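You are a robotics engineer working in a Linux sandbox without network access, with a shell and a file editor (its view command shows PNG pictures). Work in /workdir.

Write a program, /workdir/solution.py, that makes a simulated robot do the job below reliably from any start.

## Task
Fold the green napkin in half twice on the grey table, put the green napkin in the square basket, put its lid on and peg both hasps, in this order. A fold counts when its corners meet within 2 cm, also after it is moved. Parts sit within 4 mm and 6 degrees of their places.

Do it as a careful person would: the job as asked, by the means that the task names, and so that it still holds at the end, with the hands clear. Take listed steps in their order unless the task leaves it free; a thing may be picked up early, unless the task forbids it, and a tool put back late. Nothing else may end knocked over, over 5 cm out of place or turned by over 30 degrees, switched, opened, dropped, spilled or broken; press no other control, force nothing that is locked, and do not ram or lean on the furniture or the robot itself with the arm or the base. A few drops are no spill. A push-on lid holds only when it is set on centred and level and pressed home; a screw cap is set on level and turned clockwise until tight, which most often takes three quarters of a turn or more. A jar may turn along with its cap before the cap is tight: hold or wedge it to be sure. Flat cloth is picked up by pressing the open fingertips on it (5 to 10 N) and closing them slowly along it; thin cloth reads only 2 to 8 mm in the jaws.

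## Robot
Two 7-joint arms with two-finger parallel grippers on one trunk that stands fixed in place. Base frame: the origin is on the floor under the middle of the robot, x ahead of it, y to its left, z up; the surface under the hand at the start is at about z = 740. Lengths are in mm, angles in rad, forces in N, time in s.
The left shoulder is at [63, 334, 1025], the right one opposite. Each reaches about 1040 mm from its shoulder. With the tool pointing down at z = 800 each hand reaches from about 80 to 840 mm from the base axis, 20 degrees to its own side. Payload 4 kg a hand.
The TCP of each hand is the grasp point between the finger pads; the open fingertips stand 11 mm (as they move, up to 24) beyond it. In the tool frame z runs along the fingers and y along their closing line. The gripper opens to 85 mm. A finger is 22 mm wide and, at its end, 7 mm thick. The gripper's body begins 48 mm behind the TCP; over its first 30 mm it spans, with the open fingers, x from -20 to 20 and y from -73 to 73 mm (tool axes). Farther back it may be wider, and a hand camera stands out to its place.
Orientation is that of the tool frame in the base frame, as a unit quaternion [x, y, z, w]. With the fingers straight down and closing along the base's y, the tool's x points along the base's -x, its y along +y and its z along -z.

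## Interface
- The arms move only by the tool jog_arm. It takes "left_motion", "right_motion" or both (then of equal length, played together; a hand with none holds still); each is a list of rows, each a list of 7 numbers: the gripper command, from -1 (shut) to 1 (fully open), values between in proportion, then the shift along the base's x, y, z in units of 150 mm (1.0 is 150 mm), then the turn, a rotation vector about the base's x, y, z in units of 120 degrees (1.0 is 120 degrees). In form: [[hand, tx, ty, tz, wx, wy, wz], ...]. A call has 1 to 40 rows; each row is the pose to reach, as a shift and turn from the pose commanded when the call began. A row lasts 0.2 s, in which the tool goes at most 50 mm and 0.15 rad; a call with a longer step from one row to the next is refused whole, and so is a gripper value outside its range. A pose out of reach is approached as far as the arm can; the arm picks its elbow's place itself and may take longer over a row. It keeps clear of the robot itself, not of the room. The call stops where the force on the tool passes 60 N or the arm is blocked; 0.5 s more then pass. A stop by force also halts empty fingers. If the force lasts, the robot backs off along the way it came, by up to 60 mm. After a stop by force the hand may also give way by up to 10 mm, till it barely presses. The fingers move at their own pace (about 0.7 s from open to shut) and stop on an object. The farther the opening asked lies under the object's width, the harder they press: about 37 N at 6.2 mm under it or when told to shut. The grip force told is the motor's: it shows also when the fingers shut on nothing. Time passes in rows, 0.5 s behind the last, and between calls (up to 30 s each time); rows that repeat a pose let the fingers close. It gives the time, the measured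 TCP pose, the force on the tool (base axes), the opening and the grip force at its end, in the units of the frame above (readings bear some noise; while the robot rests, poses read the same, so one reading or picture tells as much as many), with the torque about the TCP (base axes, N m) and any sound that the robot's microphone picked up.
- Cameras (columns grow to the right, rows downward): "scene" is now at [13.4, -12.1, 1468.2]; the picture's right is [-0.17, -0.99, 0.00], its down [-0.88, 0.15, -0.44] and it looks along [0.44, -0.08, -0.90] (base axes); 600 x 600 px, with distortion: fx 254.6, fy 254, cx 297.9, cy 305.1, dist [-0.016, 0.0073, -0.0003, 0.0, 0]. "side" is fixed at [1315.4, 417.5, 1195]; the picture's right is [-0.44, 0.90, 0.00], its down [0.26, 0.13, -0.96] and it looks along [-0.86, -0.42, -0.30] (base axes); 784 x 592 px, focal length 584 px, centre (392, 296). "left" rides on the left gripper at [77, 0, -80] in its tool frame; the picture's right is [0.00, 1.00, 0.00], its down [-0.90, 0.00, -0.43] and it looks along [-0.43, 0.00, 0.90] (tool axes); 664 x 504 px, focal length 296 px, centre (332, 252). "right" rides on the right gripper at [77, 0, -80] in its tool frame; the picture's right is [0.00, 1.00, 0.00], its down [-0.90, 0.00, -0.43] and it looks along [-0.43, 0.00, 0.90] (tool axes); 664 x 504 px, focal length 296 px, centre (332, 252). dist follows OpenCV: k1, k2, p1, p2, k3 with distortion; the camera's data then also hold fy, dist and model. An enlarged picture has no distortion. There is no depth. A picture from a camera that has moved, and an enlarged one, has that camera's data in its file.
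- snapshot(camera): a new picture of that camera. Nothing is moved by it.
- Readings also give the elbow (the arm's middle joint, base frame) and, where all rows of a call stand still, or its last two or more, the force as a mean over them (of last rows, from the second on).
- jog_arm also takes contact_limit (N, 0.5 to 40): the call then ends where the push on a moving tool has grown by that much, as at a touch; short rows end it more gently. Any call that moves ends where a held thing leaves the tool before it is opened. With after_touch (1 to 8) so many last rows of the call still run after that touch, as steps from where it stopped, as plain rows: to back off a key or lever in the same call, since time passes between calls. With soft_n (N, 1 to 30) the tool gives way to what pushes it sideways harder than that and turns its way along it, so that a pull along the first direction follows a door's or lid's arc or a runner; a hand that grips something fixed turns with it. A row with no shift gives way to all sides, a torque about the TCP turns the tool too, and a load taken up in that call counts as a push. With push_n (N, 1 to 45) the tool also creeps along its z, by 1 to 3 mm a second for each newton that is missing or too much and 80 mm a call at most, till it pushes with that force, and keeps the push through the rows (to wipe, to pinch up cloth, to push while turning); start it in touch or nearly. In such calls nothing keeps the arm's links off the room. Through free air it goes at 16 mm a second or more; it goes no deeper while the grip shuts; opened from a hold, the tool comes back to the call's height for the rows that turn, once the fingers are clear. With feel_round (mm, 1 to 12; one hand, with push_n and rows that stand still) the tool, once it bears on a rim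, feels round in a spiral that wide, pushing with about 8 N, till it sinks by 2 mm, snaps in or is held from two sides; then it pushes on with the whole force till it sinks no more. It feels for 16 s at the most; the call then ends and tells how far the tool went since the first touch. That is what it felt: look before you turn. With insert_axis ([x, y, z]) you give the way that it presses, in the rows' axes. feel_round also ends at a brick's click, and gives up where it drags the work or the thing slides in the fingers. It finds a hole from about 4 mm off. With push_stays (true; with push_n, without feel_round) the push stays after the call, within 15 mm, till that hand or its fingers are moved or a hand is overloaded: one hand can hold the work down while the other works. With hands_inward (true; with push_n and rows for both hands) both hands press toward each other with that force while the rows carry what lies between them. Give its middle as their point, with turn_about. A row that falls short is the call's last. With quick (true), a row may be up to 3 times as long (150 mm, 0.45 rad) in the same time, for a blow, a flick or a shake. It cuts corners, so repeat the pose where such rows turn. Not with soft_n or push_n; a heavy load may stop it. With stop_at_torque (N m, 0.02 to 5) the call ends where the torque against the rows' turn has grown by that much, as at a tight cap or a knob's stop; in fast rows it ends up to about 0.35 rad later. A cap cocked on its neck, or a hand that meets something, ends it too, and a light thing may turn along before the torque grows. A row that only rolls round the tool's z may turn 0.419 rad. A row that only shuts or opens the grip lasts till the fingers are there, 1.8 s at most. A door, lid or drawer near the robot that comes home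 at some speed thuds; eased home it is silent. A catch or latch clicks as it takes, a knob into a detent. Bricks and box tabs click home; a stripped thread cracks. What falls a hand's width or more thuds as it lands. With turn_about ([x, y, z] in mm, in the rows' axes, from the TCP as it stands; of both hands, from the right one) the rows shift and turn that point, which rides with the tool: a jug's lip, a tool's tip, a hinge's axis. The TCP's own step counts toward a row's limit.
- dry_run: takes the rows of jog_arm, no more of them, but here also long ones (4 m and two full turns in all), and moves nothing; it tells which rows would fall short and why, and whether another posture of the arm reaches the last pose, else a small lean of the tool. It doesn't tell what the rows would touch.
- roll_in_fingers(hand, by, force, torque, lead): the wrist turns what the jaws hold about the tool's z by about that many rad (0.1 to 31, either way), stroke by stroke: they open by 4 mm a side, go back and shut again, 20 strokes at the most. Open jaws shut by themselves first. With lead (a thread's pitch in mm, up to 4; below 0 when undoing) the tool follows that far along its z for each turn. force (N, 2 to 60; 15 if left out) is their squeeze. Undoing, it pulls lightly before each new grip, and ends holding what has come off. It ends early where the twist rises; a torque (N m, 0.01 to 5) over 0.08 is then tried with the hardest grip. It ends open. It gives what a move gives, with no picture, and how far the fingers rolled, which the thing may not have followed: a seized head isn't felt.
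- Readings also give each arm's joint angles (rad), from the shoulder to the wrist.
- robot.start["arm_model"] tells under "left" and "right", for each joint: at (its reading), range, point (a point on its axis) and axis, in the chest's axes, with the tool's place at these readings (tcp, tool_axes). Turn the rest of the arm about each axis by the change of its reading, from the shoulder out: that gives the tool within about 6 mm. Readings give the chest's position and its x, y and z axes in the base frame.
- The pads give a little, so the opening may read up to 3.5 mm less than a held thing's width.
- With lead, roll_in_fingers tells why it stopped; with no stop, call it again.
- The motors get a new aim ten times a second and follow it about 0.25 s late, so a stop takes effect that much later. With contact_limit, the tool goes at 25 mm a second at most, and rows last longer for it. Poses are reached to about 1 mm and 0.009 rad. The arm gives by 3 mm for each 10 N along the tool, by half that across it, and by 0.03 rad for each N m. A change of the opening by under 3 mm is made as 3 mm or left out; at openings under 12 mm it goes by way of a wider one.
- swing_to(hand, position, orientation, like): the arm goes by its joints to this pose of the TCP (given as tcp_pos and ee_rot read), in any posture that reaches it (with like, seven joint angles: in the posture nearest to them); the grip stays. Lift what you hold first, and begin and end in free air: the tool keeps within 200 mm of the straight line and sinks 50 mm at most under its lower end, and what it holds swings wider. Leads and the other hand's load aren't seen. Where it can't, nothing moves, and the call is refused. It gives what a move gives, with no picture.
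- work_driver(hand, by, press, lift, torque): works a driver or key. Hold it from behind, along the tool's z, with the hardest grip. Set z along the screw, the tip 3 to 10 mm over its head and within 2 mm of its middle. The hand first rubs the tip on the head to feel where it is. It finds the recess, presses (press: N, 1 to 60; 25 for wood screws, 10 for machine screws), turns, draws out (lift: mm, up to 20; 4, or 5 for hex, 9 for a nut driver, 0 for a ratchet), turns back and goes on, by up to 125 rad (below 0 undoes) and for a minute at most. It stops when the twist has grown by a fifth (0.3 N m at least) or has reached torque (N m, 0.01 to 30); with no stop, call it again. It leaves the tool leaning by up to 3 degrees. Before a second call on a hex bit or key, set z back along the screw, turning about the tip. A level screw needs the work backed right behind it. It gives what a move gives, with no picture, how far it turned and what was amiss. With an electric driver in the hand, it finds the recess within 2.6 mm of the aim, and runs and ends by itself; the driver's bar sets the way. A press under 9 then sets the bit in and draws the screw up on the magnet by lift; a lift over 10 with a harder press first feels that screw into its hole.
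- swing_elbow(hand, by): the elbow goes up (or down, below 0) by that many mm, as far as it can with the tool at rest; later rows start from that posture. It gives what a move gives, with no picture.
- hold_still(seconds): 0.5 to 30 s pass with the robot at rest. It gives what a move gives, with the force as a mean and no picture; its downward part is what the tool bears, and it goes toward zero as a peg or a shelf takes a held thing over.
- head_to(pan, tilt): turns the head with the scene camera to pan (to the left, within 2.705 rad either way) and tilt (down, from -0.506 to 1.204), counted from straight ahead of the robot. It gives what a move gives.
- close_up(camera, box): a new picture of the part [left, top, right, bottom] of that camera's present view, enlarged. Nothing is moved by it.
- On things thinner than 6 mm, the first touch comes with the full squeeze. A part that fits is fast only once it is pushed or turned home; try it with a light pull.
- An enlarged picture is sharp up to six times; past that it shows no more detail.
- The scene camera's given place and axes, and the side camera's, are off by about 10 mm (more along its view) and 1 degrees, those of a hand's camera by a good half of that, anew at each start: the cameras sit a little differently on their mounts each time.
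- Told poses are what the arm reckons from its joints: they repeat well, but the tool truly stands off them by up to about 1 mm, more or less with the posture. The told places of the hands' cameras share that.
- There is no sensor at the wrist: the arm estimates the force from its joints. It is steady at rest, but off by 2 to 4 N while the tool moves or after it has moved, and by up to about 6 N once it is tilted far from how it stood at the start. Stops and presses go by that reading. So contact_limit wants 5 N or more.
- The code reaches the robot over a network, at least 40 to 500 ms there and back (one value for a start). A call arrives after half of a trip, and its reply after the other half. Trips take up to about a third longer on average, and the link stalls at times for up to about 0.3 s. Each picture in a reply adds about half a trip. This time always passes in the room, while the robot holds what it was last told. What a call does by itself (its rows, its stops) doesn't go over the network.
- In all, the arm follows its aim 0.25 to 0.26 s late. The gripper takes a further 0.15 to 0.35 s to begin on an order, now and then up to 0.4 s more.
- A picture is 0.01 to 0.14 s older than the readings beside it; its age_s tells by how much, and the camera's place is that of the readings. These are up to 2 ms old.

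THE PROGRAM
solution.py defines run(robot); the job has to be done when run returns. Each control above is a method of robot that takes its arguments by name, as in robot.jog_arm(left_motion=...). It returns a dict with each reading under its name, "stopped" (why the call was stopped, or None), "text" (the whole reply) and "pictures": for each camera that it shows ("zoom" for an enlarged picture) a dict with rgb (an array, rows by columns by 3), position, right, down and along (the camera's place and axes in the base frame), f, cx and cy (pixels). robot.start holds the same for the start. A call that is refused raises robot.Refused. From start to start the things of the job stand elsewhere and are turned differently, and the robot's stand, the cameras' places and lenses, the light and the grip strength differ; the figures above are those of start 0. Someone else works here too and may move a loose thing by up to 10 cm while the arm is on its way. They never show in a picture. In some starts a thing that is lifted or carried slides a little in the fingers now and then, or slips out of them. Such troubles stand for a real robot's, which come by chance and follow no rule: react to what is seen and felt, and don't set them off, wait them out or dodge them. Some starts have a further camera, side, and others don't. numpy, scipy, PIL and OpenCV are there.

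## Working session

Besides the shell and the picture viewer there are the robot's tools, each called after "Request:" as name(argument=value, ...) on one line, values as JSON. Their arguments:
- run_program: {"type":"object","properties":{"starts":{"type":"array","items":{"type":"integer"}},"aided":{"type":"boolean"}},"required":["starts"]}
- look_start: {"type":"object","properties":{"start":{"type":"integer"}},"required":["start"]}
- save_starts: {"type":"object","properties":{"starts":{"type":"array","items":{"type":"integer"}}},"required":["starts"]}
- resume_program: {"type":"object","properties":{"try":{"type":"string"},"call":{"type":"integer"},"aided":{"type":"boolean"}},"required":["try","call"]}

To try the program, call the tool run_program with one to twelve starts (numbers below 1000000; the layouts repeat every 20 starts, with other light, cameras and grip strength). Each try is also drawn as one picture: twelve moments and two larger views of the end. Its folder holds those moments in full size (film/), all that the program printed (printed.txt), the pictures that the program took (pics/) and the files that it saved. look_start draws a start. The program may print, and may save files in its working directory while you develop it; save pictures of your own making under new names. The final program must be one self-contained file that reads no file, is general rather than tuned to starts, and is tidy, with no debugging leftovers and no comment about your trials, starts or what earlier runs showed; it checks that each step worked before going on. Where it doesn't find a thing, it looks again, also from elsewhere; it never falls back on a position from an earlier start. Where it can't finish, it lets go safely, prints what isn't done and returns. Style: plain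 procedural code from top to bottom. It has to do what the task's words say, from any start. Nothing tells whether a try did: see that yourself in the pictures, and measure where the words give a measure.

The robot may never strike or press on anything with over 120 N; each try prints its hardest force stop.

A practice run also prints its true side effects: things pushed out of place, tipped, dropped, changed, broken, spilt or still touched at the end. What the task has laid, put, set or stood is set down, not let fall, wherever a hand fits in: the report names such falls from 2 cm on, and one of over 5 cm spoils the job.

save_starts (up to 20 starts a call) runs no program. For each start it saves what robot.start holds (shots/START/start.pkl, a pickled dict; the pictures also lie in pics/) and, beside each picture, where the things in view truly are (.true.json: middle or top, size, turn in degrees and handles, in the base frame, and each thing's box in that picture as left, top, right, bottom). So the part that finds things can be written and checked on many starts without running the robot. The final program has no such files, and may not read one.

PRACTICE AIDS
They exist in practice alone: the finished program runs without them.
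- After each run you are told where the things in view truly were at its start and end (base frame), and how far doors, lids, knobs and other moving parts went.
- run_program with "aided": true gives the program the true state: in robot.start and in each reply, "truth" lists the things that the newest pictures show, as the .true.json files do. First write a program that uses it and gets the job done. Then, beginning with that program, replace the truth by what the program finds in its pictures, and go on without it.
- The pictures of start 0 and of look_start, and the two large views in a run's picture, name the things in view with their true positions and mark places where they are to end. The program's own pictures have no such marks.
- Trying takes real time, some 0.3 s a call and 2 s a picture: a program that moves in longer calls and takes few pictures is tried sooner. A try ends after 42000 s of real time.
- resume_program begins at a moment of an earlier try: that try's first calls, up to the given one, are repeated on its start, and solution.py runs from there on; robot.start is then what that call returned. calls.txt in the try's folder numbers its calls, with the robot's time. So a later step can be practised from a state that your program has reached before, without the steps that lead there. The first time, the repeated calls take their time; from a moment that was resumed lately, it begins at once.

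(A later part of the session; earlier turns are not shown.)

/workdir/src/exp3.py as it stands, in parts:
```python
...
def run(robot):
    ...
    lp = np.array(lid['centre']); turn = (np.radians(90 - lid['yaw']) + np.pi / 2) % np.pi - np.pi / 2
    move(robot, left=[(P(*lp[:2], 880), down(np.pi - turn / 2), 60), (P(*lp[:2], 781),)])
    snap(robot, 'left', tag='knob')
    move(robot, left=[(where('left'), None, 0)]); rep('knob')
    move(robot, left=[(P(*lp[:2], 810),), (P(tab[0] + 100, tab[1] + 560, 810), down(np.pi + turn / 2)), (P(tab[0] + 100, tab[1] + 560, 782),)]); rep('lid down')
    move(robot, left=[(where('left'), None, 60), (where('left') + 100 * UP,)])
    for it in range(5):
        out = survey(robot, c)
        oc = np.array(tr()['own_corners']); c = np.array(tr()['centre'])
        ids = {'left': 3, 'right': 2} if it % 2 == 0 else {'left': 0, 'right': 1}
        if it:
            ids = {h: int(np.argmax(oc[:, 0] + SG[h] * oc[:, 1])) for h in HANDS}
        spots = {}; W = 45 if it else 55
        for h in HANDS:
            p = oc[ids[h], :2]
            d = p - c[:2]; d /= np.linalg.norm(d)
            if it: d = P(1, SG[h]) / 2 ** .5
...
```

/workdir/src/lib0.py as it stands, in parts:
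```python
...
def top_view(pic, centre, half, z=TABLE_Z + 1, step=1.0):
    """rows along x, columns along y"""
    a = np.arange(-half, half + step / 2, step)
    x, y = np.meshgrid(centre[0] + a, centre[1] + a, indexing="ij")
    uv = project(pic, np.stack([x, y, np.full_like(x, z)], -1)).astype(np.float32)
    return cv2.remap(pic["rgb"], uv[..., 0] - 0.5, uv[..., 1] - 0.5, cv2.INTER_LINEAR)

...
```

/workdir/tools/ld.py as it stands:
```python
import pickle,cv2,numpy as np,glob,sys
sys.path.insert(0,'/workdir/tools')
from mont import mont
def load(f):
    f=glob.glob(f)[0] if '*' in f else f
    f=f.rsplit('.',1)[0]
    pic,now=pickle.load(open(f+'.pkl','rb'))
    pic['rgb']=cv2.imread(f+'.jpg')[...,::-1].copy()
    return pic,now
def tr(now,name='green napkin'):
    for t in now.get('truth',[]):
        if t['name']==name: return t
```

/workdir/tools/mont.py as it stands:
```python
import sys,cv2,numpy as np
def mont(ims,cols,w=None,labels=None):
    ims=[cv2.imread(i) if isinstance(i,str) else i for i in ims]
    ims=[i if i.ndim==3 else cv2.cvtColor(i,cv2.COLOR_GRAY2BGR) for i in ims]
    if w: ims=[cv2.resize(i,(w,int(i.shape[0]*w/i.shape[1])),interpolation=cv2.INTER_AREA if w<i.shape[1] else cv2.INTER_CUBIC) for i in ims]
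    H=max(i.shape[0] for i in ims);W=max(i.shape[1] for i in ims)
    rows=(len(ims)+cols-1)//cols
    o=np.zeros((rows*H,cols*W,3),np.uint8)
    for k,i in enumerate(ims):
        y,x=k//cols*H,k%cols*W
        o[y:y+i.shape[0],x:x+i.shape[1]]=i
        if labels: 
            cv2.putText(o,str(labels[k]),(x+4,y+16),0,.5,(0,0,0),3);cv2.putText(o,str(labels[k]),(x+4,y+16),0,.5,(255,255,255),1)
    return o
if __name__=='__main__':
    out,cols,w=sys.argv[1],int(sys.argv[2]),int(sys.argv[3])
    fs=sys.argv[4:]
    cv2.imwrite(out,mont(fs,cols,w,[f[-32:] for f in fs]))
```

View /workdir/v/b.png

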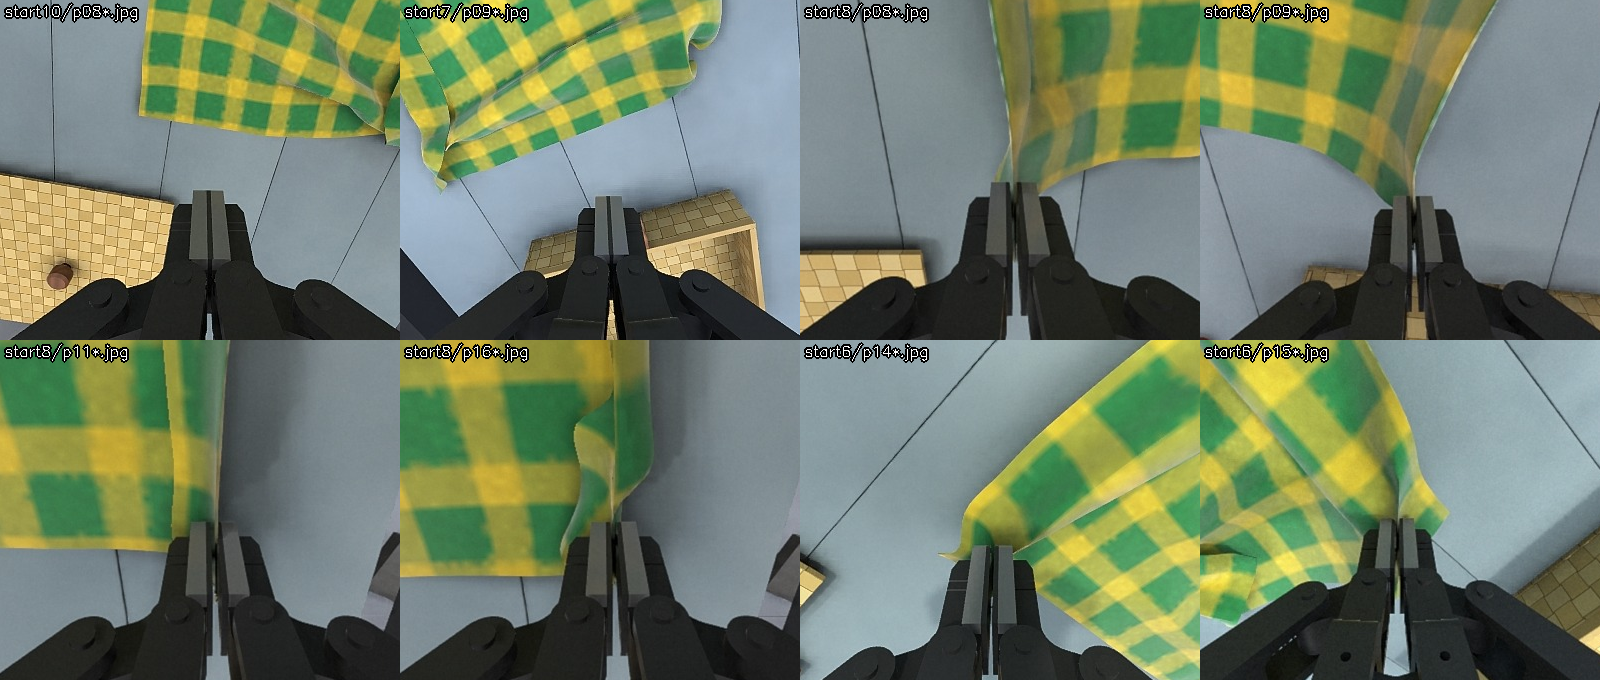

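```bash
cd /workdir; ls runs/005_start8/film runs/005_start13/film| tr '\n' ' '; grep -h taut runs/005_start{8,13,4}/log.txt; python3 - <<'E'
import sys; sys.path[:0]=['tools','src']
from ld import *; from lib0 import *
ims=[]
for f in sorted(glob.glob('runs/005_start8/p*top.jpg'))[2:5]+sorted(glob.glob('runs/005_start13/p*top.jpg'))[2:5]+sorted(glob.glob('runs/005_start4/p*top.jpg'))[2:4]:
    pic,now=load(f); t=tr(now); c=np.array(t['centre'])
    v=top_view(pic,c,220,step=1)[...,::-1].copy()
    oc=np.array(t['own_corners'])
    for i,o in enumerate(oc):
        p=((o[:2]-c[:2]+220))[::-1].astype(int); cv2.circle(v,tuple(p),3,(0,0,255),1); cv2.putText(v,str(i),tuple(p+5),0,.5,(0,0,255),1)
    ims.append(v)
cv2.imwrite('v/a.png',mont(ims,4))
E
```

```text
runs/005_start13/film: 00_0s.png 01_24s.png 02_40s.png 03_54s.png 04_64s.png 05_77s.png 06_93s.png 07_106s.png 08_123s.png 09_144s.png 10_165s.png 11_180s.png  runs/005_start8/film: 00_0s.png 01_15s.png 02_39s.png 03_47s.png 04_63s.png 05_75s.png 06_93s.png 07_106s.png 08_113s.png 09_130s.png 10_158s.png 11_167s.png     p05_scene_taut [[681, 211, 791], [602, -99, 827], [687, -69, 1115], [674, 192, 1095]] 0.13 1140.0
    p10_scene_taut [[693, 240, 1104], [694, -117, 1100], [653, -104, 808], [669, 228, 814]] 0.1 1124.0
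    p15_scene_taut [[675, 257, 831], [675, -91, 806], [694, -118, 1101], [680, 223, 1088]] 0.08 1123.0
    p20_scene_taut [[694, 238, 1101], [694, -119, 1099], [662, -119, 807], [660, 221, 817]] 0.07 1124.0
    p05_scene_taut [[720, 274, 881], [705, -9, 795], [721, -1, 1101], [725, 208, 1093]] 0.13 1129.0
    p10_scene_taut [[734, 287, 1099], [740, -47, 1097], [712, -61, 812], [721, 244, 822]] 0.11 1125.0
    p15_scene_taut [[708, 281, 808], [709, -60, 809], [736, -75, 1100], [740, 263, 1097]] 0.08 1122.0
    p20_scene_taut [[745, 268, 1100], [742, -58, 1060], [702, -117, 855], [721, 213, 812]] 0.11 1122.0
    p25_scene_taut [[697, 285, 808], [710, -54, 817], [740, -70, 1103], [743, 264, 1094]] 0.1 1121.0
    p05_scene_taut [[737, 229, 809], [665, 39, 845], [736, -13, 1114], [733, 217, 1097]] 0.14 1143.0
    p10_scene_taut [[741, 240, 1101], [746, -32, 1021], [788, -26, 794], [714, 217, 825]] 0.1 1123.0
    p15_scene_taut [[734, 298, 828], [717, -43, 811], [747, -73, 1109], [739, 272, 1088]] 0.08 1125.0
```

View /workdir/v/a.png

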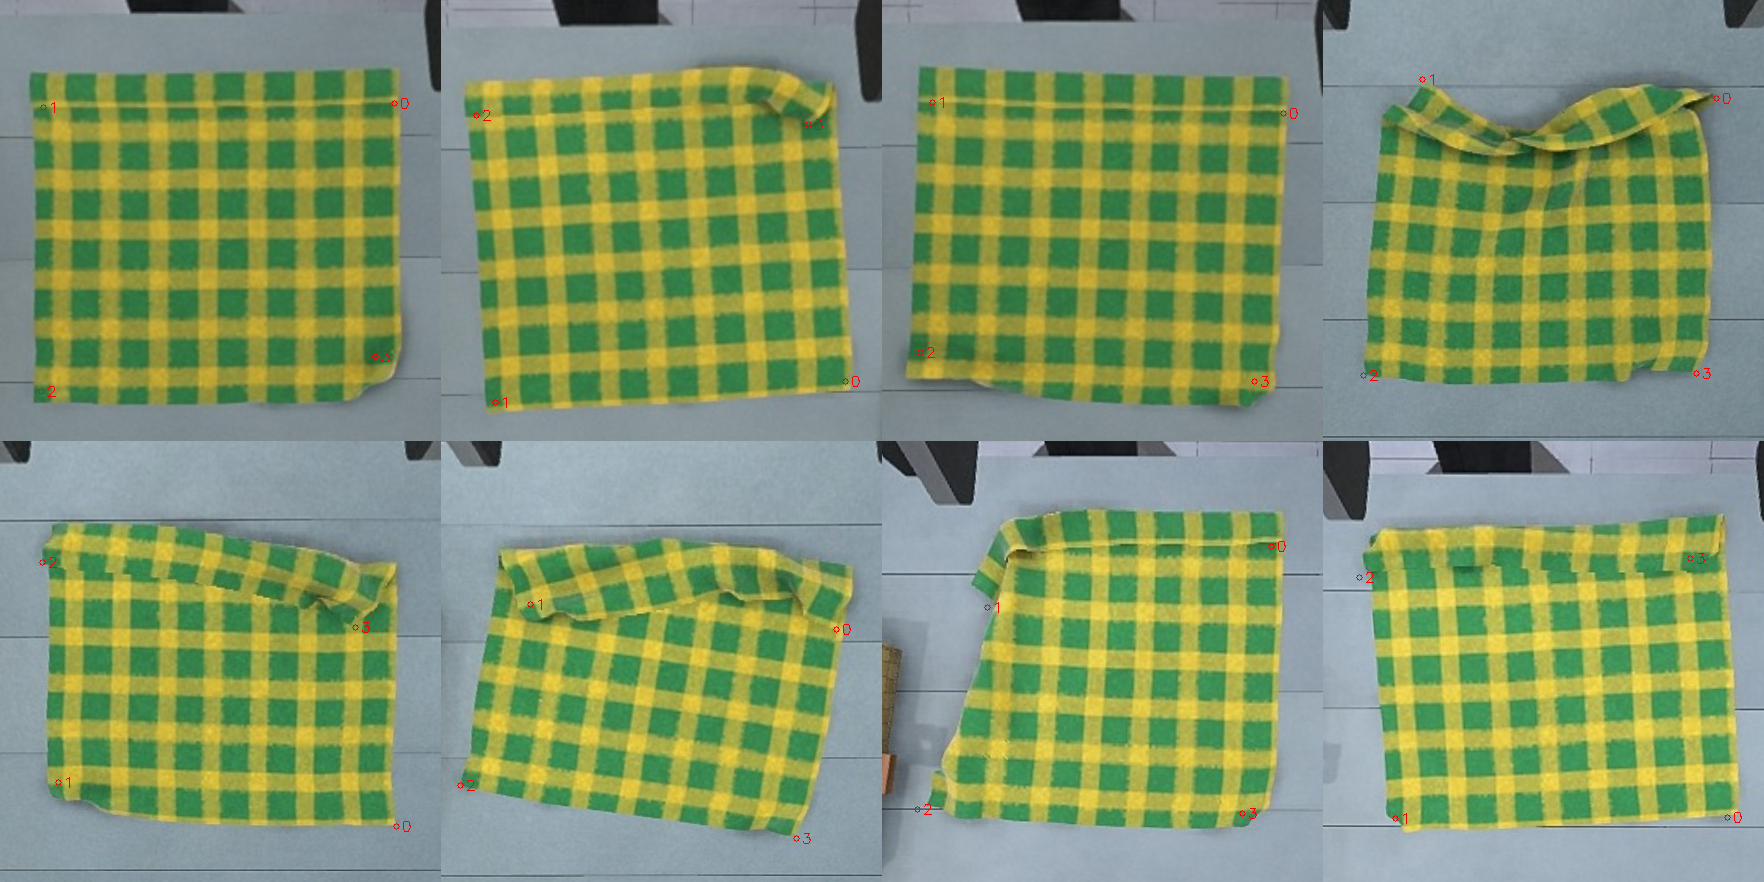

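```bash
cd /workdir && ls && ls runs | head -80 && cat src/lib0.py src/dbg.py
```

```text
pics
runs
shots
solution.py
src
start0
tools
v
002_start0
003_start0
003_start3
003_start9
004_start0
004_start1
004_start10
004_start11
004_start2
004_start3
004_start4
004_start5
004_start6
004_start7
004_start8
004_start9
005_start0
005_start1
005_start10
005_start11
005_start13
005_start15
005_start3
005_start4
005_start6
005_start7
005_start8
005_start9
import time
import cv2
import numpy as np
from scipy.spatial.transform import Rotation, Slerp

HANDS = ("left", "right")
TABLE_Z = 740.0
UP = np.array([0.0, 0.0, 1.0])
now = {}
grip = {"left": 85.0, "right": 85.0}

def note(reply):
    now.update({k: v for k, v in reply.items() if k != "pictures"})
    return reply

def where(hand):
    return np.array(now[hand + "_tcp_pos"], float)

def facing(hand):
    return Rotation.from_quat(now[hand + "_ee_rot"])

def down(yaw):
    return Rotation.from_euler("z", yaw) * Rotation.from_euler("y", np.pi)

def play(robot, tracks, **options):
    """tracks: hand -> list of (position, rotation, opening), one for each row."""
    count = len(next(iter(tracks.values())))
    for first in range(0, count, 40):
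        motions = {}
        for hand, track in tracks.items():
            origin, back = where(hand), facing(hand).inv()
            motions[hand + "_motion"] = [
                [float(np.clip(width / 42.5 - 1, -1, 1)), *((pos - origin) / 150).tolist(),
                 *((rot * back).as_rotvec() / np.radians(120)).tolist()]
                for pos, rot, width in track[first:first + 40]]
            grip[hand] = track[first:first + 40][-1][2]
        reply = note(robot.jog_arm(**motions, **options))
        if reply["stopped"]:
            log('stopped', reply['stopped'][:70])
            break
    return reply

def move(robot, speed=230.0, spin=0.7, **goals):
    """goals: hand=[(pos, rot or None, width or None), ...]"""
    options = {k: goals.pop(k) for k in list(goals) if k not in HANDS}
    state = {h: (where(h), facing(h), grip[h]) for h in goals}
    tracks = {h: [] for h in goals}
    for leg in range(len(next(iter(goals.values())))):
        ends = {}
        rows = 1
        for h in goals:
            g = list(goals[h][leg]) + [None, None]
            ends[h] = tuple(state[h][i] if g[i] is None else g[i] for i in range(3))
            rows = max(rows, np.linalg.norm(ends[h][0] - state[h][0]) / (0.2 * speed),
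                       (ends[h][1] * state[h][1].inv()).magnitude() / (0.2 * spin))
        rows = int(np.ceil(rows))
        for h in goals:
            (p0, r0, w0), (p1, r1, w1) = state[h], ends[h]
            turn = (r1 * r0.inv()).as_rotvec()
            for i in range(1, rows + 1):
                s = i / rows
                tracks[h].append((p0 + s * (np.asarray(p1, float) - p0), Rotation.from_rotvec(s * turn) * r0, w1))
            state[h] = (np.asarray(p1, float), r1, w1)
    return play(robot, tracks, **options)


def project(pic, points):
    d = np.asarray(points, float) - pic["position"]
    depth = d @ pic["along"]
    return np.stack([pic["cx"] + pic["f"] * (d @ pic["right"]) / depth, pic["cy"] + pic["f"] * (d @ pic["down"]) / depth], -1)

def top_view(pic, centre, half, z=TABLE_Z + 1, step=1.0):
    """rows along x, columns along y"""
    a = np.arange(-half, half + step / 2, step)
    x, y = np.meshgrid(centre[0] + a, centre[1] + a, indexing="ij")
    uv = project(pic, np.stack([x, y, np.full_like(x, z)], -1)).astype(np.float32)
    return cv2.remap(pic["rgb"], uv[..., 0] - 0.5, uv[..., 1] - 0.5, cv2.INTER_LINEAR)

def napkin_mask(view):
    r, g, b = cv2.GaussianBlur(view.astype(np.float32), (0, 0), 1).transpose(2, 0, 1) + 3
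    warm = (b < 0.72 * g) | ((r < 0.6 * g) & (b < 0.85 * g))
    green = (warm & (r < 0.85 * g) & (g > 35)).astype(np.uint8)
    green = cv2.morphologyEx(green, cv2.MORPH_OPEN, np.ones((3, 3), np.uint8))
    mask = (warm & (cv2.dilate(green, cv2.getStructuringElement(2, (41, 41))) > 0)).astype(np.uint8)
    mask = cv2.morphologyEx(mask, cv2.MORPH_OPEN, np.ones((3, 3), np.uint8))
    c = max(cv2.findContours(mask, cv2.RETR_EXTERNAL, cv2.CHAIN_APPROX_NONE)[0], key=cv2.contourArea)
    return c[:, 0, ::-1].astype(float)

LAYOUTS = {0: [413, -354, 1079, 376, 18, 1059], 1: [478, -259, 996, 441, 132, 1071], 2: [470, -561, 1019, 376, 0, 1042], 3: [498, -382, 1021, 535, 97, 1003], 4: [519, -430, 1044, 454, 75, 1024], 5: [508, -530, 1034, 376, 10, 992], 6: [480, -518, 1078, 374, 41, 1059], 7: [492, -569, 1017, 376, -10, 1035], 8: [461, -473, 1084, 375, 21, 1009], 9: [420, -345, 1087, 541, 48, 1092], 10: [500, -373, 1010, 455, 67, 1073], 11: [472, -270, 1027, 520, 159, 1024], 12: [496, -223, 1001, 525, 142, 1033], 13: [472, -344, 1054, 375, 28, 1035], 14: [469, -370, 1079, 376, 27, 1017], 15: [434, -327, 1078, 376, 18, 1005], 16: [490, -236, 993, 502, 209, 1035], 17: [462, -286, 1014, 436, 146, 1094], 18: [486, -243, 1025, 436, 145, 1094], 19: [407, -477, 1099, 543, -27, 1060]}
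LOG = open('log.txt', 'w')
def log(*a):
    print(*a, file=LOG, flush=True)
def layout_of(robot):
    v = np.array(list(robot.start['right_tcp_pos']) + list(robot.start['left_tcp_pos']))
    return min(LAYOUTS, key=lambda k: np.abs(v - LAYOUTS[k]).sum())
def P(*a): return np.array(a, float)
def tr(reply=None, name='green napkin'):
    for t in (reply or now).get('truth', []):
        if t['name'] == name: return t
def rep(tag):
    log(tag, 't=%.1f' % now['t'], 'wall=%.0f' % (time.time() - T0), ' | '.join('%s %s F%s w%.1f g%.0f q7 %.2f' % (h[0], now[h+'_tcp_pos'], now[h+'_contact_force'], now[h+'_gripper_width'], now[h+'_grasp_force'], now[h+'_joint angles'][6]) for h in HANDS))
T0 = time.time()
NPIC = [0]
def snap(robot, cam, box=None, tag=''):
    import pickle
    r = note(robot.close_up(camera=cam, box=box) if box else robot.snapshot(camera=cam))
    t = tr(r)
    pic = r['pictures']['zoom' if box else cam]
    NPIC[0] += 1
    name = 'p%02d_%s_%s' % (NPIC[0], cam, tag)
    cv2.imwrite(name + '.jpg', pic['rgb'][..., ::-1], [1, 92])
    pickle.dump(({k: v for k, v in pic.items() if k != 'rgb'}, dict(now)), open(name + '.pkl', 'wb'))
    log('   ', name, *([np.array(t['own_corners'], int).tolist(), t['lies_open'], t['top_z']] if t else []))
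    return pic
```

```bash
cd /workdir && cat src/exp3.py && cat tools/mont.py tools/ld.py
```

```text
def tilt(a): return Rotation.from_euler('y', -a)
def ext(w): return 24.3 - (57.15 - np.sqrt(57.15**2 - (w / 2 - 5)**2))
def at(tip, rot): return np.asarray(tip, float) - 24.3 * rot.apply(UP)
def tip_of(h): return where(h) + 24.3 * facing(h).apply(UP)
def pinch(robot, spots, w, force):
    move(robot, **{h: [(P(*p, 860), down(y), w), (P(*p, 741 + ext(w) + 2),)] for h, (p, y) in spots.items()})
    play(robot, {h: [(where(h), facing(h), x) for x in [w, w, w, 0]] for h in spots}, push_n=force); rep('PINCH w%d f%d' % (w, force))
def near_yaw(y, to=np.pi):
    return to + (y - to + np.pi / 2) % np.pi - np.pi / 2
def survey(robot, c):
    move(robot, left=[(P(c[0] + 10, c[1], 1130), tilt(0.2) * down(np.pi), 85)], right=[(P(420, -250, 950), down(np.pi * 0.75), 85)])
    pic = snap(robot, 'left', tag='top')
    return napkin_mask(top_view(pic, c, 300)) - 300 + c[:2]
SG = {'left': 1, 'right': -1}
def run(robot):
    note(robot.start)
    k = layout_of(robot)
    v = [0, 1, 3, 4, 6, 8, 9, 10, 11, 13, 15, 7].index(k)
    kind = 'DX'[v % 2]; inset = [-2, 8, 16][v // 2 % 3]; phi = [0, 0.65][v // 6]
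    log('layout', k, kind, inset, phi)
    c = np.array(tr()['centre']); lid = tr(name='plaited lid'); bas = tr(name='plaited basket')['centre']
    tab = tr(name='grey table')['top']
    ym = bas[1] + 152 + 50 + 180
    xn = tab[0] - 345 + 30
    for h, sg in SG.items():
        note(robot.swing_to(hand=h, position=[450, sg*300, 1000], orientation=down(np.pi).as_quat().tolist(), like=[0, 0.4*1, 0, 1.5, 0, 1.25, 0]))
    lp = np.array(lid['centre']); turn = (np.radians(90 - lid['yaw']) + np.pi / 2) % np.pi - np.pi / 2
    move(robot, left=[(P(*lp[:2], 880), down(np.pi - turn / 2), 60), (P(*lp[:2], 781),)])
    snap(robot, 'left', tag='knob')
    move(robot, left=[(where('left'), None, 0)]); rep('knob')
    move(robot, left=[(P(*lp[:2], 810),), (P(tab[0] + 100, tab[1] + 560, 810), down(np.pi + turn / 2)), (P(tab[0] + 100, tab[1] + 560, 782),)]); rep('lid down')
    move(robot, left=[(where('left'), None, 60), (where('left') + 100 * UP,)])
    for it in range(5):
        out = survey(robot, c)
        oc = np.array(tr()['own_corners']); c = np.array(tr()['centre'])
        ids = {'left': 3, 'right': 2} if it % 2 == 0 else {'left': 0, 'right': 1}
        if it:
            ids = {h: int(np.argmax(oc[:, 0] + SG[h] * oc[:, 1])) for h in HANDS}
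        spots = {}; W = 45 if it else 55
        for h in HANDS:
            p = oc[ids[h], :2]
            d = p - c[:2]; d /= np.linalg.norm(d)
            if it: d = P(1, SG[h]) / 2 ** .5
            near = out[np.linalg.norm(out - p, axis=1) < 70]
            tip = near[np.argmax(near @ d)] if len(near) else p
            clean = it and np.linalg.norm(tip - p) < 16
            if clean: tip = p
            log(h, 'corner', ids[h], 'tip', tip, 'true', oc[ids[h]], 'CLEAN' if clean else 'tucked')
            if it == 0:
                spots[h] = (tip - d * 35, near_yaw(np.arctan2(d[1], d[0]) + (np.pi / 2 if h == 'left' else 0)))
            elif kind == 'D':
                spots[h] = (tip - d * (W / 2 + inset + 6), np.pi - SG[h] * np.pi / 4)
            else:
                spots[h] = (tip - P(W / 2 + inset, SG[h] * 15), np.pi - SG[h] * np.pi / 2)
        pinch(robot, spots, W, 8)
        move(robot, **{h: [(where(h) + P(-30, 0, 70),)] for h in HANDS}); rep('lifted')
        for h in HANDS: snap(robot, h, tag='pinched')
        if min(now[h + '_gripper_width'] for h in HANDS) < 0.5:
            move(robot, **{h: [(where(h) + P(30, 0, -50),), (where(h) + P(30, 0, -50), None, 50), (where(h) + 30 * UP, None, 50)] for h in HANDS})
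            continue
        sep = np.linalg.norm(where('left') - where('right')) - 5
        x0 = xn + 410
        yaw = {h: spots[h][1] for h in HANDS}
        end = {h: down(yaw[h] - (SG[h] * np.pi / 2 if kind == 'D' and it else 0)) for h in HANDS}
        mid = {h: tilt(0.6) * down(yaw[h] - (SG[h] * np.pi / 4 if kind == 'D' and it else 0)) for h in HANDS}
        move(robot, **{h: [(at(P(x0, ym + SG[h] * sep / 2, 1110), mid[h]), mid[h])] for h in HANDS}); rep('up')
        move(robot, **{h: [(where(h) + P(0, SG[h] * (190 - sep / 2), 0),)] for h in HANDS}, contact_limit=5); rep('stretch')
        snap(robot, 'scene', tag='taut')
        sep = np.linalg.norm(tip_of('left') - tip_of('right')) - 6
        goals = {}
        for h in HANDS:
            r1 = tilt(phi) * end[h]
            goals[h] = [(at(P(x0, ym + SG[h] * sep / 2, 1060), mid[h]), mid[h]), (at(P(xn + 110, ym + SG[h] * sep / 2, 815), r1), r1), (at(P(xn + 35, ym + SG[h] * sep / 2, 758), r1), r1)]
        move(robot, speed=200, **goals); rep('laid')
        log('TIPS', {ids[h]: tip_of(h).round(0).tolist() for h in HANDS})
        snap(robot, 'left', tag='laid')
        move(robot, **{h: [(where(h), None, 35), (where(h) + P(-40, 0, 60),)] for h in HANDS}); rep('released')
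        c = P(xn + 180, ym, 740)
    survey(robot, c)
    rep('end')
import sys,cv2,numpy as np
def mont(ims,cols,w=None,labels=None):
    ims=[cv2.imread(i) if isinstance(i,str) else i for i in ims]
    ims=[i if i.ndim==3 else cv2.cvtColor(i,cv2.COLOR_GRAY2BGR) for i in ims]
    if w: ims=[cv2.resize(i,(w,int(i.shape[0]*w/i.shape[1])),interpolation=cv2.INTER_AREA if w<i.shape[1] else cv2.INTER_CUBIC) for i in ims]
    H=max(i.shape[0] for i in ims);W=max(i.shape[1] for i in ims)
    rows=(len(ims)+cols-1)//cols
    o=np.zeros((rows*H,cols*W,3),np.uint8)
    for k,i in enumerate(ims):
        y,x=k//cols*H,k%cols*W
        o[y:y+i.shape[0],x:x+i.shape[1]]=i
        if labels: 
            cv2.putText(o,str(labels[k]),(x+4,y+16),0,.5,(0,0,0),3);cv2.putText(o,str(labels[k]),(x+4,y+16),0,.5,(255,255,255),1)
    return o
if __name__=='__main__':
    out,cols,w=sys.argv[1],int(sys.argv[2]),int(sys.argv[3])
    fs=sys.argv[4:]
    cv2.imwrite(out,mont(fs,cols,w,[f[-32:] for f in fs]))
import pickle,cv2,numpy as np,glob,sys
sys.path.insert(0,'/workdir/tools')
from mont import mont
def load(f):
    f=glob.glob(f)[0] if '*' in f else f
    f=f.rsplit('.',1)[0]
    pic,now=pickle.load(open(f+'.pkl','rb'))
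    pic['rgb']=cv2.imread(f+'.jpg')[...,::-1].copy()
    return pic,now
def tr(now,name='green napkin'):
    for t in now.get('truth',[]):
        if t['name']==name: return t
```

View /workdir/start0/pics/000_scene.png

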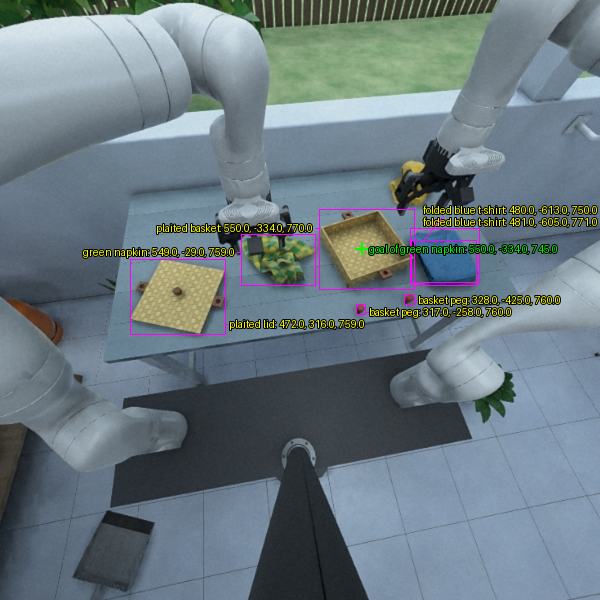

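View /workdir/start0/pics/000_side.png

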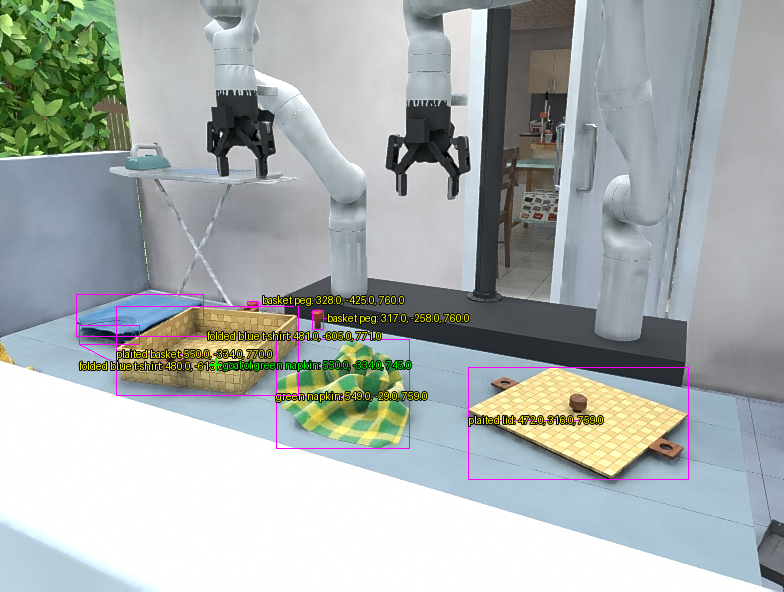

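```bash
cd /workdir && python3 -c "
import json
d=json.load(open('shots/0/pics/000_scene.true.json'))
print(json.dumps(d)[:4000])
"; ls shots/0 shots/0/pics; cat runs/005_start0/log.txt | cut -c1-260 | head -70
```

```text
{"time_s": 0.0, "things": [{"name": "green napkin", "centre": [549.0, -29.0, 759.0], "corners": [[681.0, 85.0, 741.0], [661.0, 101.0, 741.0], [452.0, -64.0, 754.0], [576.0, -165.0, 741.0]], "top_z": 807.0, "own_corners": [[519.0, -17.0, 741.0], [460.0, -105.0, 741.0], [591.0, -159.0, 741.0], [664.0, 84.0, 741.0]], "lies_open": 0.33, "box": [241, 234, 315, 285]}, {"name": "grey table", "top": [635.0, -140.0, 740.0], "size": [1340.0, 690.0], "yaw": -90.0}, {"name": "square basket", "top": [550.0, -334.0, 745.0], "size": [224.0, 224.0], "yaw": -77.0}, {"name": "plaited basket", "centre": [550.0, -334.0, 770.0], "size": [236.0, 304.0, 60.0], "yaw": -77.0, "tilt": 0, "foot_top_z": [740.0, 800.0], "box": [319, 209, 414, 289]}, {"name": "plaited lid", "centre": [472.0, 316.0, 759.0], "size": [236.0, 304.0, 38.0], "yaw": -21.0, "tilt": 0, "foot_top_z": [740.0, 778.0], "box": [130, 259, 225, 334]}, {"name": "basket peg", "centre": [317.0, -258.0, 760.0], "size": [23.0, 23.0, 40.0], "yaw": -106.0, "tilt": 0, "foot_top_z": [740.0, 780.0], "box": [356, 304, 365, 314]}, {"name": "basket peg", "centre": [328.0, -425.0, 760.0], "size": [23.0, 23.0, 40.0], "yaw": -88.0, "tilt": 0, "foot_top_z": [740.0, 780.0], "box": [404, 294, 414, 304]}, {"name": "folded blue t-shirt", "centre": [481.0, -605.0, 771.0], "size": [189.0, 229.0, 21.0], "yaw": -89.0, "tilt": 0, "foot_top_z": [761.0, 782.0], "box": [410, 228, 479, 282]}, {"name": "folded blue t-shirt", "centre": [480.0, -613.0, 750.0], "size": [189.0, 229.0, 21.0], "yaw": -91.0, "tilt": 0, "foot_top_z": [738.0, 762.0], "box":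 [411, 240, 476, 285]}]}
shots/0:
pics
start.pkl

shots/0/pics:
000_left.json
000_left.png
000_left.true.json
000_right.json
000_right.png
000_right.true.json
000_scene.json
000_scene.png
000_scene.true.json
000_side.json
000_side.png
000_side.true.json
layout 0 D -2 0
    p01_left_knob [[519, -17, 741], [460, -105, 741], [591, -159, 741], [664, 84, 741]] 0.33 807.0
knob t=19.9 wall=71 l [471.5, 316.4, 781.1] F[-0.9, -3.2, 1.4] w25.3 g37 q7 -0.67 | r [449.5, -299.7, 1000.1] F[0.0, -0.7, -0.3] w85.1 g0 q7 -0.13
lid down t=22.8 wall=84 l [734.8, 419.9, 781.7] F[0.1, -3.6, -2.7] w25.3 g37 q7 0.60 | r [449.6, -299.7, 1000.1] F[0.1, -0.7, -0.6] w85.1 g0 q7 -0.13
    p02_left_top [[519, -17, 741], [460, -105, 741], [591, -159, 741], [664, 84, 741]] 0.33 807.0
left corner 3 tip [681.  71.] true [664.  84. 741.] tucked
right corner 2 tip [ 582. -168.] true [ 591. -159.  741.] tucked
PINCH w55 f8 t=38.1 wall=216 l [658.9, 45.4, 765.2] F[0.1, -2.7, 7.5] w2.3 g7 q7 0.17 | r [574.5, -133.3, 765.3] F[0.6, 1.6, 8.0] w2.1 g37 q7 -1.61
lifted t=39.1 wall=230 l [625.8, 46.2, 827.2] F[0.9, -2.3, -0.7] w2.1 g6 q7 0.14 | r [540.9, -135.1, 828.9] F[-0.4, -0.1, -1.6] w2.1 g37 q7 -1.63
    p03_left_pinched [[516, -20, 743], [460, -105, 741], [551, -171, 805], [617, 75, 790]] 0.26 837.0
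    p04_right_pinched [[516, -20, 743], [460, -105, 741], [551, -171, 805], [617, 75, 791]] 0.26 837.0
up t=42.2 wall=269 l [715.3, 144.5, 1128.8] F[-0.1, -2.3, 0.6] w2.1 g6 q7 0.22 | r [716.6, -49.0, 1129.7] F[-0.1, 1.0, -1.0] w2.1 g37 q7 -1.78
stopped stopped in row 1 (left hand): the force on the tool changed by as much
stretch t=43.8 wall=287 l [715.2, 155.9, 1129.2] F[0.5, -5.6, -2.0] w2.3 g7 q7 0.24 | r [716.5, -60.2, 1130.3] F[0.9, 3.0, 0.2] w2.1 g37 q7 -1.76
    p05_scene_taut [[705, 216, 813], [643, -85, 839], [740, -95, 1116], [728, 176, 1084]] 0.15 1140.0
laid t=47.7 wall=329 l [355.5, 153.8, 782.3] F[0.9, -5.3, 0.0] w2.3 g7 q7 -0.16 | r [354.7, -58.2, 781.5] F[0.2, -0.1, -0.4] w2.1 g37 q7 -1.98
TIPS {3: [356.0, 154.0, 758.0], 2: [355.0, -58.0, 757.0]}
    p06_left_laid [[593, 240, 741], [585, -109, 741], [363, -94, 757], [360, 170, 748]] 0.66 789.0
released t=49.5 wall=342 l [315.5, 153.8, 842.5] F[0.4, -4.0, -1.3] w35.2 g0 q7 -0.13 | r [315.0, -58.8, 841.8] F[-0.2, 1.4, -0.8] w34.7 g0 q7 -2.05
    p07_left_top [[593, 240, 741], [585, -109, 741], [369, -94, 741], [360, 179, 742]] 0.67 775.0
left corner 0 tip [594. 224.] true [593. 240. 741.] tucked
right corner 1 tip [ 585. -109.] true [ 585. -109.  741.] CLEAN
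PINCH w45 f8 t=62.3 wall=425 l [576.6, 203.8, 765.3] F[-1.5, -3.6, 8.2] w2.8 g6 q7 0.24 | r [567.1, -88.1, 765.2] F[0.1, 2.2, 8.2] w2.3 g4 q7 0.14
lifted t=63.3 wall=436 l [544.8, 205.3, 831.4] F[-0.7, -4.5, -2.1] w1.2 g1 q7 0.24 | r [535.4, -90.6, 830.2] F[-0.7, 0.2, -1.6] w2.3 g5 q7 0.12
    p08_left_pinched [[539, 224, 802], [540, -95, 801], [367, -101, 743], [372, 176, 744]] 0.59 820.0
    p09_right_pinched [[540, 224, 802], [541, -95, 801], [367, -101, 743], [372, 176, 744]] 0.59 821.0
stopped stopped in row 6 (left hand): the held thing left the tool; the comman
up t=65.2 wall=459 l [663.7, 197.3, 1037.6] F[0.7, -2.2, 0.5] w0.0 g30 q7 0.71 | r [661.9, -95.3, 1038.0] F[-0.9, 0.3, -1.0] w2.3 g5 q7 0.61
stretch t=67.5 wall=496 l [663.4, 241.9, 1037.5] F[-0.6, -1.8, 0.0] w0.0 g30 q7 0.80 | r [661.8, -139.8, 1038.1] F[-0.5, 0.2, -0.6] w2.3 g4 q7 0.67
    p10_scene_taut [[692, 29, 758], [679, -142, 1012], [586, -137, 741], [609, -15, 745]] 0.21 1028.0
laid t=72.2 wall=571 l [356.3, 236.5, 782.6] F[-0.4, -2.3, -1.2] w0.0 g30 q7 1.25 | r [355.3, -141.5, 782.6] F[0.0, 0.6, -1.1] w2.3 g4 q7 1.17
TIPS {0: [356.0, 236.0, 758.0], 1: [355.0, -142.0, 758.0]}
    p11_left_laid [[571, -17, 744], [360, -134, 754], [646, -170, 787], [558, -48, 742]] 0.33 789.0
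released t=74.2 wall=587 l [316.2, 236.2, 841.9] F[-0.1, -2.8, -1.6] w34.7 g0 q7 1.40 | r [314.8, -141.1, 842.2] F[-0.7, -0.1, -0.9] w35.2 g0 q7 1.22
    p12_left_top [[571, -16, 744], [366, -137, 757], [646, -170, 787], [558, -48, 742]] 0.33 787.0
left corner 0 tip [601. -31.] true [571. -16. 744.] tucked
right corner 2 tip [ 664. -205.] true [ 646. -170.  787.] tucked
PINCH w45 f8 t=90.0 wall=705 l [584.9, -49.5, 768.4] F[2.0, -3.7, 8.1] w4.4 g4 q7 -0.10 | r [647.0, -184.2, 766.1] F[-1.2, 1.5, 8.9] w2.3 g37 q7 0.37
lifted t=91.4 wall=723 l [551.9, -49.4, 832.9] F[0.5, -4.2, -2.9] w2.1 g37 q7 -0.13 | r [615.1, -186.4, 829.1] F[-0.5, 0.6, -0.9] w2.1 g37 q7 0.35
    p13_left_pinched [[540, -9, 781], [381, -147, 759], [619, -182, 821], [551, -33, 747]] 0.28 824.0
    p14_right_pinched [[540, -9, 781], [381, -147, 759], [619, -182, 821], [551, -33, 747]] 0.28 824.0
up t=94.2 wall=755 l [710.4, 117.4, 1130.0] F[-14.4, -2.9, -4.2] w2.1 g36 q7 0.87 | r [722.7, -32.3, 1133.2] F[14.4, -1.6, 3.1] w2.1 g37 q7 0.85
stopped stopped in row 1 (right hand): the force on the tool changed by as muc
stretch t=95.3 wall=767 l [709.2, 117.1, 1130.5] F[1.6, -6.1, -1.6] w2.1 g37 q7 0.87 | r [721.0, -31.8, 1134.0] F[-0.8, 1.9, -0.3] w2.1 g36 q7 0.85
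    p15_scene_taut [[737, 109, 903], [683, 44, 861], [725, -27, 1127], [745, 123, 967]] 0.13 1127.0
laid t=99.0 wall=814 l [353.4, 121.6, 781.7] F[-6.2, 0.3, 0.0] w2.1 g36 q7 0.94 | r [357.9, -26.9, 782.6] F[5.0, -4.7, 1.2] w2.1 g36 q7 1.05
TIPS {0: [354.0, 121.0, 757.0], 2: [358.0, -26.0, 758.0]}
    p16_left_laid [[552, 146, 751], [561, 61, 741], [354, -24, 775], [494, 101, 742]] 0.43 777.0
released t=100.9 wall=832 l [313.2, 123.1, 841.2] F[-3.3, 3.6, -1.5] w35.2 g0 q7 1.01 | r [317.9, -27.1, 841.7] F[3.6, -6.0, 0.5] w35.2 g0 q7 1.05
    p17_left_top [[552, 146, 751], [561, 61, 741], [294, -46, 764], [495, 101, 742]] 0.45 772.0
left corner 0 tip [515. 203.] true [552. 146. 751.] tucked
right corner 1 tip [572.  21.] true [561.  61. 741.] tucked
PINCH w45 f8 t=115.9 wall=924 l [496.9, 184.0, 765.7] F[1.0, -5.6, 8.0] w4.4 g6 q7 0.03 | r [553.3, 42.8, 765.1] F[-2.0, 2.2, 7.9] w3.7 g4 q7 0.01
lifted t=117.3 wall=939 l [465.4, 185.1, 831.0] F[-1.1, -5.1, 1.3] w2.1 g37 q7 0.06 | r [523.2, 39.2, 827.6] F[-1.4, -0.1, -1.6] w2.1 g37 q7 -0.02
    p18_left_pinched [[519, 158, 799], [554, 66, 795], [297, -70, 751], [495, 97, 782]] 0.38 819.0
    p19_right_pinched [[519, 158, 799], [554, 66, 795], [297, -70, 751], [495, 97, 782]] 0.38 819.0
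up t=119.9 wall=971 l [709.7, 120.4, 1130.2] F[-15.9, 1.2, -6.1] w2.1 g37 q7 0.87 | r [723.4, -38.5, 1131.6] F[17.4, -3.2, 2.2] w2.1 g37 q7 0.87
stopped stopped in row 1 (left hand): the force on the tool changed by as much
stretch t=121.0 wall=986 l [708.9, 119.7, 1131.4] F[-1.9, -1.6, -1.6] w2.1 g37 q7 0.87 | r [723.0, -39.7, 1132.6] F[-0.9, 0.1, -0.6] w2.1 g37 q7 0.87
    p20_scene_taut [[738, 59, 1119], [750, 0, 1111], [694, -114, 853], [673, 119, 822]] 0.1 1126.0
laid t=124.7 wall=1041 l [354.6, 126.2, 782.4] F[0.9, -2.3, 0.4] w2.1 g37 q7 0.96 | r [354.4, -28.7, 782.0] F[1.2, -3.2, 0.2] w2.1 g37 q7 1.08
TIPS {0: [355.0, 126.0, 758.0], 1: [354.0, -28.0, 758.0]}
    p21_left_laid [[336, 68, 754], [351, 11, 753], [580, -153, 741], [613, 129, 751]] 0.61 780.0
released t=126.5 wall=1063 l [315.2, 125.6, 842.1] F[-0.2, -1.6, 1.1] w34.7 g0 q7 1.03 | r [314.1, -28.9, 841.6] F[0.5, -1.8, -1.9] w34.7 g0 q7 1.07
    p22_left_top [[311, 74, 753], [322, 3, 763], [580, -153, 741], [613, 129, 751]] 0.64 772.0
left corner 3 tip [625. 143.] true [613. 129. 751.] tucked
right corner 2 tip [ 580. -153.] true [ 580. -153.  741.] CLEAN
PINCH w45 f8 t=141.6 wall=1137 l [608.4, 122.3, 765.8] F[0.7, -2.3, 8.2] w5.3 g5 q7 0.09 | r [561.3, -130.2, 765.1] F[-1.6, 3.6, 8.1] w0.0 g30 q7 0.27
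lifted t=143.0 wall=1149 l [576.2, 124.5, 830.1] F[0.1, -4.3, 0.4] w2.1 g36 q7 0.09 | r [530.7, -133.4, 829.7] F[-1.2, -0.6, -1.3] w0.0 g30 q7 0.25
    p23_left_pinched [[312, 69, 754], [336, -10, 763], [605, -133, 741], [575, 152, 775]] 0.59 821.0
```

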